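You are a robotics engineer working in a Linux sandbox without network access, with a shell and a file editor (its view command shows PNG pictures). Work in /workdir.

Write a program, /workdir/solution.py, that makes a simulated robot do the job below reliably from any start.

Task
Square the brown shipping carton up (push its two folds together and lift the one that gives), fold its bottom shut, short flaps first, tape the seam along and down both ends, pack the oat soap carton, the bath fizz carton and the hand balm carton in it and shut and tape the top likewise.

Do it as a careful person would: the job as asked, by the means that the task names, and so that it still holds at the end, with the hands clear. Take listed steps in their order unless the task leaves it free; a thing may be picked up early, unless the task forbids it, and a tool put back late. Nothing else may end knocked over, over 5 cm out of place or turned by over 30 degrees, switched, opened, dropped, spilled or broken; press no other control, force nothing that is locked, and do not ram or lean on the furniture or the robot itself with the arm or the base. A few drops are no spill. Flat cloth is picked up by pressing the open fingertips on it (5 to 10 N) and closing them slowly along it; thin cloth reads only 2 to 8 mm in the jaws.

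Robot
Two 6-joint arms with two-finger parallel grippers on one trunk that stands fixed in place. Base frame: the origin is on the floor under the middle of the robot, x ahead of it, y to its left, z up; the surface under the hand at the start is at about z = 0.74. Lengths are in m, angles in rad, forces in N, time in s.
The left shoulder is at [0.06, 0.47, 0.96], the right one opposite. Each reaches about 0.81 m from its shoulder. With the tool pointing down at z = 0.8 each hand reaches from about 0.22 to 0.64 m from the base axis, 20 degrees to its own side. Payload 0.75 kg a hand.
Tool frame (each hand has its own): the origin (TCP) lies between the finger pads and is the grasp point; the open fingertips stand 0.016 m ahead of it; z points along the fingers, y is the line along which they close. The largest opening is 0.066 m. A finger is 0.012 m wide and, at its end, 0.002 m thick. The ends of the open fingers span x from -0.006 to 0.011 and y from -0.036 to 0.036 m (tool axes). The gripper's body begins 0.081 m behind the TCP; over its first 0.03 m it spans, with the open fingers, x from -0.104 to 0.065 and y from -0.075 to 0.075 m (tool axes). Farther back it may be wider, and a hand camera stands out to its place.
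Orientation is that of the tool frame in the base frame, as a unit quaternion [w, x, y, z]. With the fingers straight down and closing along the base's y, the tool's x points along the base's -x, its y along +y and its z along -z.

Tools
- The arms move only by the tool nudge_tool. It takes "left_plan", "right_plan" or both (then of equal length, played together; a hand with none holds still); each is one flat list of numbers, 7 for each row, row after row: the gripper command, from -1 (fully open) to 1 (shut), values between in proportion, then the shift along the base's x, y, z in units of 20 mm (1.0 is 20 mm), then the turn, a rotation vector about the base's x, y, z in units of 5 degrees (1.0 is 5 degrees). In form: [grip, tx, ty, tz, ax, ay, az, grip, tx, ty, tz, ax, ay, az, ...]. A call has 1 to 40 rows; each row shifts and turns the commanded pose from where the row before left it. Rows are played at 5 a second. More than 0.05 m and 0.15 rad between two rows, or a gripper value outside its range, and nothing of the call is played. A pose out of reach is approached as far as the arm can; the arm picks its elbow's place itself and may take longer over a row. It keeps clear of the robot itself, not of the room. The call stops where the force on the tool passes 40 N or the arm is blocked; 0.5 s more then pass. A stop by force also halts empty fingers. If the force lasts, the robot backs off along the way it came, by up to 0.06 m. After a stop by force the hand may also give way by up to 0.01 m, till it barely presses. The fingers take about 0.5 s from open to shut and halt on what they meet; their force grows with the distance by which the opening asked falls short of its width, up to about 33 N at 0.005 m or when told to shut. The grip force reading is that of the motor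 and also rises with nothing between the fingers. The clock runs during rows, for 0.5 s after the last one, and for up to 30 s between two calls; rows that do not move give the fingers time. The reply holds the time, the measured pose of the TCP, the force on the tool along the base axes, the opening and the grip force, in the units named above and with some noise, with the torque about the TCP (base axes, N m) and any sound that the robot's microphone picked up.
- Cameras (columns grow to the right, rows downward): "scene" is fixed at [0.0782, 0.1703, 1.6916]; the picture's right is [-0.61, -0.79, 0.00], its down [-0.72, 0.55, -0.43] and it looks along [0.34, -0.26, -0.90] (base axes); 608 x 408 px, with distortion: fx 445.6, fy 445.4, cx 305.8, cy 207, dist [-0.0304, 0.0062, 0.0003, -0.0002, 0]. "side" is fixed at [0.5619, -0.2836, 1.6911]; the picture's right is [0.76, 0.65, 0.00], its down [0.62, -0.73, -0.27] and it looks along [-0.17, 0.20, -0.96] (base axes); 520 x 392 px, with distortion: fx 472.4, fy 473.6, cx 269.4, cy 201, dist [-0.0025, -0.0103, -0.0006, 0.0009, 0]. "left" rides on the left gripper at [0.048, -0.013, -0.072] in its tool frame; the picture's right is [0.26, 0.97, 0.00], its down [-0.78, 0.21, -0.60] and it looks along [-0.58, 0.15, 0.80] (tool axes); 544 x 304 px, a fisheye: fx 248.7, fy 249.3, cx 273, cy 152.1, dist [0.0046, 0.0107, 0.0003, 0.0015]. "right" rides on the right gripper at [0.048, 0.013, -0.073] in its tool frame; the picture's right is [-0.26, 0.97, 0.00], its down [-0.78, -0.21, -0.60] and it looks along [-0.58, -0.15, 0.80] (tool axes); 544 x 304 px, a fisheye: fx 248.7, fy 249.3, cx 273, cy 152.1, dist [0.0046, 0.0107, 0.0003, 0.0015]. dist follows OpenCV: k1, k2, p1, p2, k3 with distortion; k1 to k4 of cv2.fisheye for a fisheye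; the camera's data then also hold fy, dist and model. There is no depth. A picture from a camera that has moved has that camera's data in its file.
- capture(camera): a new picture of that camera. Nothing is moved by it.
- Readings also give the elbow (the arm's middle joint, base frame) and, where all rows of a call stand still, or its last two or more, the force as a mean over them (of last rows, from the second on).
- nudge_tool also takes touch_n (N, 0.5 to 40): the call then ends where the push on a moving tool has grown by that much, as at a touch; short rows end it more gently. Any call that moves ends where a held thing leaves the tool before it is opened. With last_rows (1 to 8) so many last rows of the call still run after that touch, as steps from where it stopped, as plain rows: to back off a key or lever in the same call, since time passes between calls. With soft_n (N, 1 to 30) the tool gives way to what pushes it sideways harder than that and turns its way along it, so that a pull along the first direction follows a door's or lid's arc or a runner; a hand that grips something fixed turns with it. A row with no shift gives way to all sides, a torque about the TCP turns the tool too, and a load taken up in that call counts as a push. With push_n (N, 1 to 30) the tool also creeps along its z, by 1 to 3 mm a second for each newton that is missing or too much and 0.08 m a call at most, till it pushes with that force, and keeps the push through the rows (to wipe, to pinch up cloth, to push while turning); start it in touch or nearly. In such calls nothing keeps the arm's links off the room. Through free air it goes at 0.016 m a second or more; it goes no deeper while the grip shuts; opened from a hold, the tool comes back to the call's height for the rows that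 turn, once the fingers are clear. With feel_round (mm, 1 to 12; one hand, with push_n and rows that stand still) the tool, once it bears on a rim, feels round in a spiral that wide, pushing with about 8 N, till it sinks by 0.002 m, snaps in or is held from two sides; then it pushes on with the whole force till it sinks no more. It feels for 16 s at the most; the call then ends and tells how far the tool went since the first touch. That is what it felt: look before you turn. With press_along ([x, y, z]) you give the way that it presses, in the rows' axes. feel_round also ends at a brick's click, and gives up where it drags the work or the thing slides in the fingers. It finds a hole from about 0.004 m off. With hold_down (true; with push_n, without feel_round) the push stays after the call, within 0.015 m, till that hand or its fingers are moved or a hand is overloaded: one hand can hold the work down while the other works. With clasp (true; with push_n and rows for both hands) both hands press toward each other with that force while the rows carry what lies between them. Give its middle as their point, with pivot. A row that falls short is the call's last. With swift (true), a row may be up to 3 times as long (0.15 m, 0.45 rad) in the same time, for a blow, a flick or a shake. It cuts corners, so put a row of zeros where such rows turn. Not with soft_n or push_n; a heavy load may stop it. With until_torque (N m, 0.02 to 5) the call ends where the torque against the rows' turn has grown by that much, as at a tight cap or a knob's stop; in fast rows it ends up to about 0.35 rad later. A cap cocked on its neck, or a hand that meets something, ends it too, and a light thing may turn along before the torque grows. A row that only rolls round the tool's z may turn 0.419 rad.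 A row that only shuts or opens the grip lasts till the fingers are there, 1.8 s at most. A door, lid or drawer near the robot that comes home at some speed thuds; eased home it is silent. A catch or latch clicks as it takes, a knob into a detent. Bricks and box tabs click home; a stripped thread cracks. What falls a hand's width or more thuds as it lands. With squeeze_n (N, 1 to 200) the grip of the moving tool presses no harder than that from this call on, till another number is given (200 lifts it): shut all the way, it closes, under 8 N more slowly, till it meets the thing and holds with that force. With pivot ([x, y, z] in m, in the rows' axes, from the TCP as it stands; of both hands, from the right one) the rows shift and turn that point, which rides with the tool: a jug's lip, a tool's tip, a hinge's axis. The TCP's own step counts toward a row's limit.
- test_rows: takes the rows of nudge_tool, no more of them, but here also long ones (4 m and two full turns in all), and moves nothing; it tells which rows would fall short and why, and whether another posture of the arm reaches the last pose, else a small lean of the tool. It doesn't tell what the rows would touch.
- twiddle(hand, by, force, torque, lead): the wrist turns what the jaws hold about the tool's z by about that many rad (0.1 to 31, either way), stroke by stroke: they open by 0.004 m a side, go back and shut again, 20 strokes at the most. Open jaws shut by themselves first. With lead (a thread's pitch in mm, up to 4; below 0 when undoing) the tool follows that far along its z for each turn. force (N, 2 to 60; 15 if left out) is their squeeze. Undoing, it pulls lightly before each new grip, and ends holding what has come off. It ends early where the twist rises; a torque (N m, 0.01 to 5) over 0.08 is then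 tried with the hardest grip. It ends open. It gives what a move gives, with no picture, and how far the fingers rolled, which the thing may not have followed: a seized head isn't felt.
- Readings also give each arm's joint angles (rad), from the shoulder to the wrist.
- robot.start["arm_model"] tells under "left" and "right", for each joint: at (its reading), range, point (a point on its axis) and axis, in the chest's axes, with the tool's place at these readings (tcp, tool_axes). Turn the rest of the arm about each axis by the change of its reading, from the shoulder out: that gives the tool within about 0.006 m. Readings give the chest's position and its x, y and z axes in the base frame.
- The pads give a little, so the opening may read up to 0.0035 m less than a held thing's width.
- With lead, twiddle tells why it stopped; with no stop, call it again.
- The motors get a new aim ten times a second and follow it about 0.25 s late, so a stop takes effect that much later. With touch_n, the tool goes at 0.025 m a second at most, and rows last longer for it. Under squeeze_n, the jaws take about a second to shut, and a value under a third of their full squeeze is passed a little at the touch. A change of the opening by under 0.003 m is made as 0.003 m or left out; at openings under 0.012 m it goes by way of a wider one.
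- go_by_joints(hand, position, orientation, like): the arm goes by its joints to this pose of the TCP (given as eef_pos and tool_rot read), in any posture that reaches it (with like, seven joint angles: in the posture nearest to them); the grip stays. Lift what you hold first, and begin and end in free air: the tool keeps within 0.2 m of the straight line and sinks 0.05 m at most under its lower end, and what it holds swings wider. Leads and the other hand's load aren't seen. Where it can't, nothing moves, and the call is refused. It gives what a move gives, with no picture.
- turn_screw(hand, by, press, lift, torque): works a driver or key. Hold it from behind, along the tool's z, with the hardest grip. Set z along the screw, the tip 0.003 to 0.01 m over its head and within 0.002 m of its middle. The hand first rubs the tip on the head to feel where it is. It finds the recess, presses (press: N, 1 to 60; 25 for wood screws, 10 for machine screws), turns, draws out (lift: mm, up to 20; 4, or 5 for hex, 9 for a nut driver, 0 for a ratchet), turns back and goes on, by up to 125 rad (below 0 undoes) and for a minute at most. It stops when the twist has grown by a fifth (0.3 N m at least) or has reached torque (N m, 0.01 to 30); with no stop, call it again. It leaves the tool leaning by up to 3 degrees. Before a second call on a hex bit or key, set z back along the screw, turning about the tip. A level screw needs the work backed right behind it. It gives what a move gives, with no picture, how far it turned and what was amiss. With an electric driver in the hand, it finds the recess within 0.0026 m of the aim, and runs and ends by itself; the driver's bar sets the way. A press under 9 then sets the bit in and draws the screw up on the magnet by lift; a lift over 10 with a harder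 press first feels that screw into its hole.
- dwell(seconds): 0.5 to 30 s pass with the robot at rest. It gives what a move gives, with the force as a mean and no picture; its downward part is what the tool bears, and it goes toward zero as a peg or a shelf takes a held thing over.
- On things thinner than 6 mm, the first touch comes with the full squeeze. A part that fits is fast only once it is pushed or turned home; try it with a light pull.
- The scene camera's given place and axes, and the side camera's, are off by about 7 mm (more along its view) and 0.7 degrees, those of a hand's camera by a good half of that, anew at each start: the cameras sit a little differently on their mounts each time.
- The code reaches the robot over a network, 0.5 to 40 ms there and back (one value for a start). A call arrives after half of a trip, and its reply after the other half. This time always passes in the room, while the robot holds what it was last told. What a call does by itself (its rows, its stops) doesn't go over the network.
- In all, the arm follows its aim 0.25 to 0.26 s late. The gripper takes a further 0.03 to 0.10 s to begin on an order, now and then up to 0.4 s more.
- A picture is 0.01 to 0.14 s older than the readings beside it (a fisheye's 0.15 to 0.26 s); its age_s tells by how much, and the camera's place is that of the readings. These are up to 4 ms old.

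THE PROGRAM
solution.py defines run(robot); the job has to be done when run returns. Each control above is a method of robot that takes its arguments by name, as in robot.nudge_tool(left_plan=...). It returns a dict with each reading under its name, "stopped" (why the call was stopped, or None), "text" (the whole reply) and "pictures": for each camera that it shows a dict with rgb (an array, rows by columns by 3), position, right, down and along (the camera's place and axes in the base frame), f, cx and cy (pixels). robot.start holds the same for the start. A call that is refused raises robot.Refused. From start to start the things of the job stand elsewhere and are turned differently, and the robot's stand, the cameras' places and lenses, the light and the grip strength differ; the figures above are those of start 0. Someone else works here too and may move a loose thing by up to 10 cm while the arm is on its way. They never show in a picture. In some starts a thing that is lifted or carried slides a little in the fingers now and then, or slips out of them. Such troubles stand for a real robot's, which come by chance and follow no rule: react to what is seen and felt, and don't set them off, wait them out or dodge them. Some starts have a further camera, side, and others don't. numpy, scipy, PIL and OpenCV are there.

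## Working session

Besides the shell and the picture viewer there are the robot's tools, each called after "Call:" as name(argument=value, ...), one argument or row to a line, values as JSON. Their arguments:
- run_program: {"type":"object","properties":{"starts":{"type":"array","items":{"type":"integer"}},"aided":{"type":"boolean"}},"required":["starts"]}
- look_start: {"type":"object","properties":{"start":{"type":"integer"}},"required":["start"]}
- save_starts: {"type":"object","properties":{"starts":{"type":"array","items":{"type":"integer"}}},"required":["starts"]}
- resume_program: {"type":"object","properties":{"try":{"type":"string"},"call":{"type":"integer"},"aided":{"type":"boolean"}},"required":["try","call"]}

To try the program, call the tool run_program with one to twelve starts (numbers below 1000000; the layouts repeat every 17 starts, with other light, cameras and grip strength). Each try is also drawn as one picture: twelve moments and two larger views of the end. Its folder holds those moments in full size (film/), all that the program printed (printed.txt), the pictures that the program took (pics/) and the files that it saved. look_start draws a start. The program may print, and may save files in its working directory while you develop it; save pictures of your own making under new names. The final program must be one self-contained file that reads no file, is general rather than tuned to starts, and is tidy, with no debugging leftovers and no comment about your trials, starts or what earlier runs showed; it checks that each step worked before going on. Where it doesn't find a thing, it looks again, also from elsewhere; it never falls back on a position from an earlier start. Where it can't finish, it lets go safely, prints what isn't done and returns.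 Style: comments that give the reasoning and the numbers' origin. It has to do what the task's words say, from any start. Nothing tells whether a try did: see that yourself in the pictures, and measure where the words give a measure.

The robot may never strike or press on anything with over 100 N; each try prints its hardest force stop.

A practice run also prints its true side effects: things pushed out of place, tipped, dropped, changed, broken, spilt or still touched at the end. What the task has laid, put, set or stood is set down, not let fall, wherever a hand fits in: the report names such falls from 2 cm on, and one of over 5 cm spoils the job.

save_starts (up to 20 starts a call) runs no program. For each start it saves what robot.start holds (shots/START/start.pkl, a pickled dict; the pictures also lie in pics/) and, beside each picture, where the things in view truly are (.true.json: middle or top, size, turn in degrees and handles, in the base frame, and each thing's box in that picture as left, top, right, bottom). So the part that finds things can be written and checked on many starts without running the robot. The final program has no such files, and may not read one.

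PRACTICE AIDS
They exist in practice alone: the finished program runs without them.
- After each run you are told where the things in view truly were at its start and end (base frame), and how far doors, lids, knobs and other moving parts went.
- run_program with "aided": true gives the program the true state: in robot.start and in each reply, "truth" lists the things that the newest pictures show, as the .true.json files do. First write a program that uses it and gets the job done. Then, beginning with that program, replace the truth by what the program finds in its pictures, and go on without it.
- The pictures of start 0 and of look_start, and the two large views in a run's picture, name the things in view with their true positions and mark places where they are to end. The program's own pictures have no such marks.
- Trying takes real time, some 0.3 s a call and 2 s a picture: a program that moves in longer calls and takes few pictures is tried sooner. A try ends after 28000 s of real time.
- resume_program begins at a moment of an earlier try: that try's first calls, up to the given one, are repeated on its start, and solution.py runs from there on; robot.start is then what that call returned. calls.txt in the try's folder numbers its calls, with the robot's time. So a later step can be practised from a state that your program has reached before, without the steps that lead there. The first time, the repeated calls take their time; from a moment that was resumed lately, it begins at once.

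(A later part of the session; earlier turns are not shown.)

```bash
cd /workdir && cat src/60_moving.py src/62_squaring.py src/64_flaps.py; ls runs | tail -12; ls runs/060*; cat fm
```

```text
# ======================================================================================
# Moving the carton. The two arms share only a small part of the table, so each step first
# has the carton brought to a site that suits it.
#
# A fingertip has a good hold on card when it points within 16 degrees of square at it, or
# when it is tipped so far that the finger's back touches. In between it slides.
# ======================================================================================

SWIVELS, EITHER_WAY = (0, -12, 12, -24, 24), (0, 180)


def sliding(cell, goal, arm, touch, push, swivels=SWIVELS):
    """A hand's way while the carton slides to `goal`, in the frame of its present site:
    above, near, touching, pushing along in stages, and back out."""
    start = cell.carton.frame
    stages = [start.inverse() @ between(start, goal, part) for part in np.linspace(0, 1, 5)]
    coming = [touch.shifted(0.08 * Z - 0.04 * unit(push)), touch.shifted(-0.015 * unit(push)), touch]
    along = [touch.but(push=push).within(stage) for stage in stages]
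    return Way(arm, coming + along + [aim.within(stages[-1]) for aim in coming[::-1]], swivels, EITHER_WAY)


def dragging(cell, goal):
    """The flat carton under the right fingertips. They cannot turn it; they only twist on it."""
    touch = Aim(vec((RIGHT_FOLD - END) / 2, 0, 0.012), slanted(90, 0), WIDEST)
    return [sliding(cell, goal, cell.right, touch, -7 * Z, (0, -45, 45, 90))]


def clasping(cell, goal):
    """The carton's ends between the backs of the fingers, below where the tape comes."""
    lean = 0.085 * np.tan(cell.carton.skew) if cell.carton.posture == "lying" else 0
    spots = (vec(lean - END, 0, 0.085), 35), (vec(lean + END, 0, 0.085), 35)
    if cell.carton.posture == "flat":  # off the middle, where the platform leaves the right hand room
        spots = (vec(-END, 0, 0.002), 32), (vec(RIGHT_FOLD, 0.04, 0.002), 25)
    squeeze = 6 * unit(spots[0][0] - spots[1][0])
    return [sliding(cell, goal, arm, Aim(tip, slanted(90 + 90 * arm.side, slant, 90 * arm.side)), arm.side * squeeze)
            for arm, (tip, slant) in zip(cell.arms, spots)]


def shift(cell, goal, means):
    """Slide the carton over the table to `goal`, and look where it has got to."""
    stance = stand_by(cell, *means(cell, goal))
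    ways = means(cell, goal)
    stance.move({way.arm: way.aims[1] for way in ways}, rest=2)
    cell.trim(*stance.styles, tries=1)
    stance.move({way.arm: way.aims[2:-2] for way in ways}, step=0.008, turn=2.5 * DEG)
    stance.move({way.arm: way.aims[-2:] for way in ways}, step=0.015, rest=0)
    cell.note_carton(cell.carton.but(frame=goal))
    locate(cell, cell.carton)


def choose_site(cell, needs, means):
    """A site with good ease that is not needlessly far, and its ease: by trying at random,
    first round the usual site and then ever closer round the best one."""
    here, best = cell.carton.frame, (-np.inf, None, None)
    outline = here.local(cell.carton.outline())
    for k, scale in enumerate([0, *[1] * 80, *np.geomspace(1, 0.1, 250)]):
        near = needs.usual if k <= 80 else best[1]
        x, y, yaw = (*near.p[:2], near.yaw) + scale * cell.random.normal(size=3) * (0.04, 0.04, 12 * DEG)
        site = on_table(x, y, here.yaw if means is dragging else yaw)
        floor = best[0] + apart(here, site)
        ease = cell.ease(needs, site, floor) if floor < 1 else floor
        if ease > floor:
            # The way there needs only half as much ease as the work.
            passed = [here.local(between(here, site, part).world(outline)) for part in (0.5, 0.75)]
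            ease = min(ease, 2 * cell.ease(Needs(means(cell, site), np.vstack(passed)), here, floor / 2))
        if ease > floor:
            best = ease - apart(here, site), site, ease
    return best[1:]


def bring(cell, needs, means=clasping, least=0.15):
    """Try to have the carton stand where `needs` are met with at least that ease."""
    for _ in range(5):
        now = cell.ease(needs, cell.carton.frame)
        site, best = choose_site(cell, needs, means) if now < 0.7 else (None, 0)
        if now > max(least, 0.6 * best) or best < least:
            break
        shift(cell, site, means)
    return cell.ease(needs, cell.carton.frame) > least
# ======================================================================================
# Squaring the carton up, and rolling it over
# ======================================================================================

OVERBENT = 135 * DEG  # the creases spring back by some 45 degrees, so the walls go this far


def at_left_fold(out=0.0, up=0.0, push=0.0, slant=30):
    """Fingertips as a stop for the left fold. Pressed to the table, they cannot ride over it."""
    return Aim(vec(-END - out, 0, up), slanted(0, slant, -90), push=vec(push, 0, 0 if up else -4))


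def at_right_fold(angle, out=0.0, up=0.0, push=0.0):
    """Fingertips on the right fold, which swings about the far end of the wall on the table.

    At first they must meet the edge of the upper layer, 9 mm up; the lower one only locks.
    """
    tip = vec(RIGHT_FOLD - 0.15, 0, 0.009 + up) + (0.15 + out) * (Ry(-angle) @ X)
    return Aim(tip, slanted(180, min(45, 22 + 0.3 * angle / DEG), 90), push=-push * X)


def in_the_notch(angle, out=0.0, press=0.0):
    """The same fold has become a corner, with a notch between the edges of its two walls."""
    return at_right_fold(angle, out, up=-0.005).but(push=-press * vec(0.25, 0, 1))


def squaring_needs(cell):
    stages = [Carton(BASE, "lying", skew=90 * DEG - angle) for angle in DEG * vec(2, 20, 40, 90, 135)]
    rising = [in_the_notch(angle) for angle in np.linspace(0, OVERBENT, 4)[1:]]
    return Needs([Way(cell.left, [at_left_fold(0.04, 0.1), at_left_fold(0.012), at_left_fold(slant=38)], SWIVELS[:3], EITHER_WAY),
                  Way(cell.right, [at_right_fold(0, 0.03, 0.1), at_right_fold(0, 0.012), *rising], SWIVELS[:3], EITHER_WAY)],
                 np.vstack([stage.outline() for stage in stages]), on_table(0.39, -0.16, -85 * DEG))


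def prise_open(cell, stance):
    """Push the folds together and lift the right one, until the layers part."""
    left, right = cell.arms

    def squeeze(angle, force, up):
        stance.move({left: at_left_fold(push=force), right: at_right_fold(angle * DEG, up=up, push=force)}, step=0.005, rest=2)
        if max(length(arm.tip - arm.aim.tip) for arm in cell.arms) > 0.02:
            raise Trouble("a fingertip slipped off its fold")
        return length(right.tip - left.tip)

    # The layer's edge is 3.5 mm thick, which is too fine for the pictures: feel for the table.
    stance.move({left: at_left_fold(0.012, 0.02), right: at_right_fold(0, 0.015, 0.02)})
    stance.move({left: [at_left_fold(0.007, 0.003), at_left_fold(0.006)],
                 right: [at_right_fold(0, 0.015, -0.005), at_right_fold(0, 0.015, -0.009).but(push=-5 * Z)]}, step=0.005, rest=2)
    level = stance.tip(right)[2] - 0.0007
    for height, force in (0, 19), (0.001, 22), (-0.001, 22), (0, 26), (0.0015, 26), (-0.0015, 26):
        stance.move({left: at_left_fold(0.003), right: at_right_fold(0, 0.005, level + height)}, step=0.005, rest=2)
        cell.trim(right, within=0.0005, tries=4, only=Z)
        stance.move({right: at_right_fold(0, -0.006, level + height)}, step=0.004, rest=0)
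        squeeze(0, 8, level + height)
        span = squeeze(0, force, level + height)
        # The folds come 5 mm closer by 20 degrees, unless the carton only tilts as a whole.
        if squeeze(20, 0.7 * force, level + height) < span - 0.0027:
            return
        squeeze(0, 8, level + height)
    raise Trouble("the fold did not give")


def square(cell):
    """Open the carton into a tube, and bend its walls on past square."""
    left, right = cell.arms
    needs = squaring_needs(cell)
    if not bring(cell, needs, dragging, least=0.4):
        # It has to be turned as well, which takes both hands: first drag it into their reach.
        bring(cell, Needs(clasping(cell, cell.carton.frame), Carton(BASE).outline(), needs.usual), dragging)
        bring(cell, needs)
    stance = stand_by(cell, *needs.ways)
    prise_open(cell, stance)
    # The left hand leans back as its wall comes up. Then it has to leave, and the right one
    # pins the carton to the table.
    stance.move({left: [at_left_fold(push=5, slant=slant) for slant in (30, 33, 36, 38, 38, 38)],
                 right: [*(at_right_fold(angle * DEG, push=5) for angle in (30, 45, 60)),
                         at_right_fold(72 * DEG, up=-0.003, push=4), in_the_notch(85 * DEG).but(push=-4 * X),
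                         in_the_notch(85 * DEG, press=14)]}, step=0.005, rest=2)
    if length(right.tip - right.aim.tip) > 0.02:
        raise Trouble("the walls did not come up")
    cell.bear(right, Z)
    stance.move({left: [at_left_fold(0.005, 0.003, slant=38), at_left_fold(0.03, 0.03, slant=38), at_left_fold(0.09, 0.25)]}, rest=0)
    stance.move({right: [in_the_notch(angle, press=press) for angle, press in zip(np.linspace(85 * DEG, OVERBENT, 9),
                                                                                  np.linspace(14, 8, 9))]}, step=0.007, rest=20)
    stance.move({right: [in_the_notch(angle, out) for angle, out in zip(np.linspace(OVERBENT, 70 * DEG, 7),
                                                                        np.geomspace(0.001, 0.06, 7))]}, step=0.01)
    cell.note_carton(Carton(stance.site, "lying", skew=4 * DEG))
    locate(cell, cell.carton)


def rolling(cell):
    """Ways for two hands that clasp the end walls, and roll the carton just clear of the table.

    A quarter turn stands it up from lying, and half a turn takes it from there to upright.
    The axis lies so that the carton's weight helps: it ends hanging under the fingertips.
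    """
    carton = cell.carton
    if carton.posture == "lying":
        axis, angles = vec(HALF_WIDTH * np.sin(carton.skew), -0.02, HALF_WIDTH + CARD / 2), np.arange(0, -91, -15)
    else:
        axis, angles = vec(0, 0, (DEPTH + FLAP) / 2), np.arange(-90, -271, -15)
    corners = carton.shape().reshape(-1, 3) - axis
    heights = [0.008 - (corners @ Rx((angle - angles[0]) * DEG).T)[:, 2].min() for angle in angles]
    stages = [(angles[0], axis[2]), *zip(angles, heights), (angles[-1], heights[-1] - 0.008)]
    ways = []
    for arm in cell.arms:
        # The hands point 12 degrees down from square at their walls, to keep off the table.
        along = [Aim(vec(axis[0] + arm.side * END, axis[1], height),
                     turned(carton.skew * Rx(angle * DEG) @ Y) @ slanted(90 + 90 * arm.side, 78, -arm.side * angle),
                     push=-7 * arm.side * X) for angle, height in stages]
        coming, going = ([aim.but(push=0 * X).shifted(vec(arm.side * out, 0, up))
                          for out, up in ((0.05, 0.1), (0.015, 0.003), (0, 0))] for aim in (along[0], along[-1]))
        ways.append(Way(arm, coming + along + going[::-1], spins=(0, -90 * arm.side, 180)))
    swept = np.vstack([(carton.frame.local(carton.outline()) - axis) @ Rx((angle - angles[0]) * DEG).T + (*axis[:2], height)
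                       for angle, height in stages[1::2]])
    return Needs(ways, swept, on_table(0.37, -0.2, -90 * DEG))


def roll(cell):
    needs = rolling(cell)
    bring(cell, needs)
    stance = stand_by(cell, *needs.ways)
    ways = rolling(cell).ways
    stance.move({way.arm: way.aims[1] for way in ways}, rest=2)
    cell.trim(*cell.arms)
    stance.move({way.arm: way.aims[2:4] for way in ways}, step=0.005, rest=2)
    stance.move({way.arm: way.aims[4:-3] for way in ways}, step=0.008, rest=3)
    stance.move({way.arm: way.aims[-3:] for way in ways}, step=0.01, rest=0)
    middle = (ways[0].aims[-3].tip + ways[1].aims[-3].tip) / 2 * (1, 1, 0)
    frame = stance.site @ Frame(middle, np.eye(3))
    if cell.carton.posture == "lying":
        cell.note_carton(Carton(frame, "bottom up", skew=cell.carton.skew))
    else:
        cell.note_carton(Carton(frame, "upright", skew=-cell.carton.skew))
    locate(cell, cell.carton)
# ======================================================================================
# Folding the flaps. Aims are given in the frame of the carton's mouth, at the hinges' height.
# Opposite flaps are pushed at the same time, so that the light carton stays where it is.
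# ======================================================================================

def on_flap(hinge, out, angle, radius, off, force):
    """A point `off` a flap's outer face and a force square onto it, at an angle in degrees."""
    along = np.cos(angle * DEG) * Z - np.sin(angle * DEG) * out
    normal = np.cos(angle * DEG) * out + np.sin(angle * DEG) * Z
    return hinge + radius * along + off * normal, -force * normal


def at_short_flap(arm, angle, off=0.003, force=0.0, gap=WIDEST, radius=0.05):
    """The inner finger on the flap. The outer one passes down outside the end wall."""
    out, R = arm.side * X, slanted(90 + 90 * arm.side, 22, 90 * arm.side)
    point, push = on_flap(HALF_LENGTH * out - UNDER * Z, out, angle, radius, off, force)
    return Aim(point + gap / 2 * R[:, 1] * np.sign(R[:, 1] @ out), R, gap, push)


def tucking(cell):
    return [Way(arm, [at_short_flap(arm, 0, 0.04, radius=0.13), *(at_short_flap(arm, angle, 0.015) for angle in (0, 60, 130)),
                      at_short_flap(arm, 90, 0.11)], spins=EITHER_WAY) for arm in cell.arms]


def at_long_flap(arm, angle, off=0.006, force=0.0, radius=0.055):
    """The left hand, shut, has the far flap. The right one's open fingers keep the carton straight."""
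    out = -arm.side * Y
    point, push = on_flap(HALF_WIDTH * out, out, angle, radius, off, force)
    return Aim(point, slanted(90, 28, 180), WIDEST, push) if arm.side > 0 else Aim(point, slanted(-70, 35), 0, push)


# The left hand astride the seam, holding both flaps for the tape to begin; then waiting
# aside; then pinning the carton beside the tape.
ASTRIDE = Aim(vec(-0.04, 0, CARD / 2), slanted(-35, 35), WIDEST)
ASIDE = Aim(vec(-0.01, 0.12, 0.06), slanted(-70, 48), WIDEST)
PINNING = ASIDE.but(tip=vec(0, 0.047, CARD / 2))


def folding(cell):
    after = {cell.left: [ASTRIDE, ASTRIDE.shifted(0.04 * Z), ASIDE, PINNING], cell.right: []}
    return [Way(arm, [at_long_flap(arm, 0, 0.045, radius=0.12), *(at_long_flap(arm, angle, 0.015) for angle in (0, 45, 90)),
                      *after[arm]]) for arm in cell.arms]


def at_the_mouth(cell, ways):
    """The same ways in the carton's own frame."""
    return [replace(way, aims=[aim.shifted(cell.carton.rim * Z) for aim in way.aims]) for way in ways]


def closing_needs(cell):
    return Needs(at_the_mouth(cell, [taping(cell), *folding(cell), *tucking(cell)]),
                 cell.carton.frame.local(cell.carton.outline()), on_table(0.36, -0.13, -32 * DEG))


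def stand_at_the_mouth(cell, ways):
    stance = stand_by(cell, *at_the_mouth(cell, ways))
    stance.site = cell.carton.mouth
    return stance


def tuck(cell):
    """Fold the short flaps in so far that they spring back to level, where they let the long ones pass.

    They come back by 60 to 70 degrees. So from 130 degrees on, each hand pinches its flap against
    the end wall: first to a gap that means 160 degrees, and if that proves too little, closer.
    """
    bring(cell, closing_needs(cell))
    for closest in 0.022, 0.016, 0.011:
        stance = stand_at_the_mouth(cell, tucking(cell))
        stance.move({arm: at_short_flap(arm, 0, 0.016) for arm in cell.arms}, rest=2)
        cell.trim(*cell.arms)
        for angles in (0, 10, 20, 30, 45), (60, 75, 90), (100, 110, 120, 130):
            stance.move({arm: [at_short_flap(arm, angle, force=min(4, angle / 5)) for angle in angles] for arm in cell.arms},
                        step=0.005, rest=2)
            cell.trim(*cell.arms, tries=1, within=0.004)
        for angle, gap in zip((140, 148, 155, 160), np.geomspace(0.05, closest, 4)):
            stance.move({arm: at_short_flap(arm, angle, gap=gap) for arm in cell.arms},
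                        step=0.004, rest=3, stops=("held thing",), squeeze_n=12)
        stance.move({arm: at_short_flap(arm, 130) for arm in cell.arms}, step=0.006, rest=2, stops=("held thing",))
        stance.move({arm: [at_short_flap(arm, 90, 0.02), at_short_flap(arm, 90, 0.11)] for arm in cell.arms}, step=0.01)
        locate(cell, cell.carton.but(flaps=TUCKED))
        if cell.carton.flaps[:2].min() > 83 * DEG:
            return
    raise Trouble("the short flaps do not stay down")


def fold(cell):
    """Fold the long flaps down. They spring back, so the left hand stays on them."""
    left, right = cell.arms
    stance = stand_at_the_mouth(cell, folding(cell))
    stance.move({arm: at_long_flap(arm, 0, 0.014) for arm in cell.arms}, rest=2)
    cell.trim(left, right)
    for angles in (0, 8, 16), (23, 30), (40, 50), (60, 70), (80, 90):
        stance.move({arm: [at_long_flap(arm, angle, force=min(6, angle / 3)) for angle in angles] for arm in cell.arms},
                    step=0.005, rest=2)
        cell.trim(left, right, tries=1, within=0.003)
    for arm in cell.arms:
        arm.bias = np.zeros(6)
    # The right hand shuts to make room, and pins the carton while the left one slides astride.
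    stance.move({right: at_long_flap(right, 90, CARD / 2, 4, 0.047).but(gap=0), left: at_long_flap(left, 90, force=5)}, step=0.004, rest=2)
    stance.move({right: at_long_flap(right, 90, CARD / 2, 12, 0.047).but(gap=0)})
    lightly = ASTRIDE.but(push=-4 * Z).shifted(0.004 * Z)
    stance.move({left: [lightly.but(gap=0).shifted(vec(0.01, 0.02, 0)), lightly.but(gap=0.04), lightly]}, step=0.004, turn=3 * DEG, rest=2)
    stance.move({left: ASTRIDE.but(push=-14 * Z)}, rest=2)
    cell.bear(left, Z)
    stance.move({right: [at_long_flap(right, 90, 0.02, 0, 0.04).but(gap=0),
                         at_long_flap(right, 90, 0.1, radius=-0.02).shifted(0.06 * X)]}, step=0.012)
    cell.note_carton(cell.carton.but(flaps=SHUT))
    locate(cell, cell.carton)
    if cell.carton.flaps[2:].min() < 80 * DEG:
        raise Trouble("a long flap is not down")
049_start13
050_start13
051_start13
052_start13
053_start13
054_start13
055_start8
056_start8
057_start8
058_start8
059_start8
060_start8
calls.txt
film
film.png
log.txt
mark_down.pk
pics
printed.txt
s0289.png
s0291.png
s0293.png
s0295.png
s0297.png
s0299.png
solution.py
v0262_right.pkl
#!/usr/bin/env python3
# last film frames + chosen pictures -> v/m.png ; usage: fm nfilm 'pat' [scale]
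import cv2,glob,sys; sys.path.insert(0,'/workdir/dev'); from edge import sheet
d=sorted(glob.glob('/workdir/runs/*'))[-1]; f=sorted(glob.glob(d+'/film/*'))
ims=[cv2.imread(f[int(i)]) for i in sys.argv[1].split(',') if i]
if len(sys.argv)>2:
    s=sorted(glob.glob(d+'/pics/'+sys.argv[2]+'.png')); k=sys.argv[3].split(',') if len(sys.argv)>3 else range(len(s))
    ims+=[cv2.imread(s[int(i)]) for i in k]
sheet(ims,2 if len(ims)<5 else 3)
```

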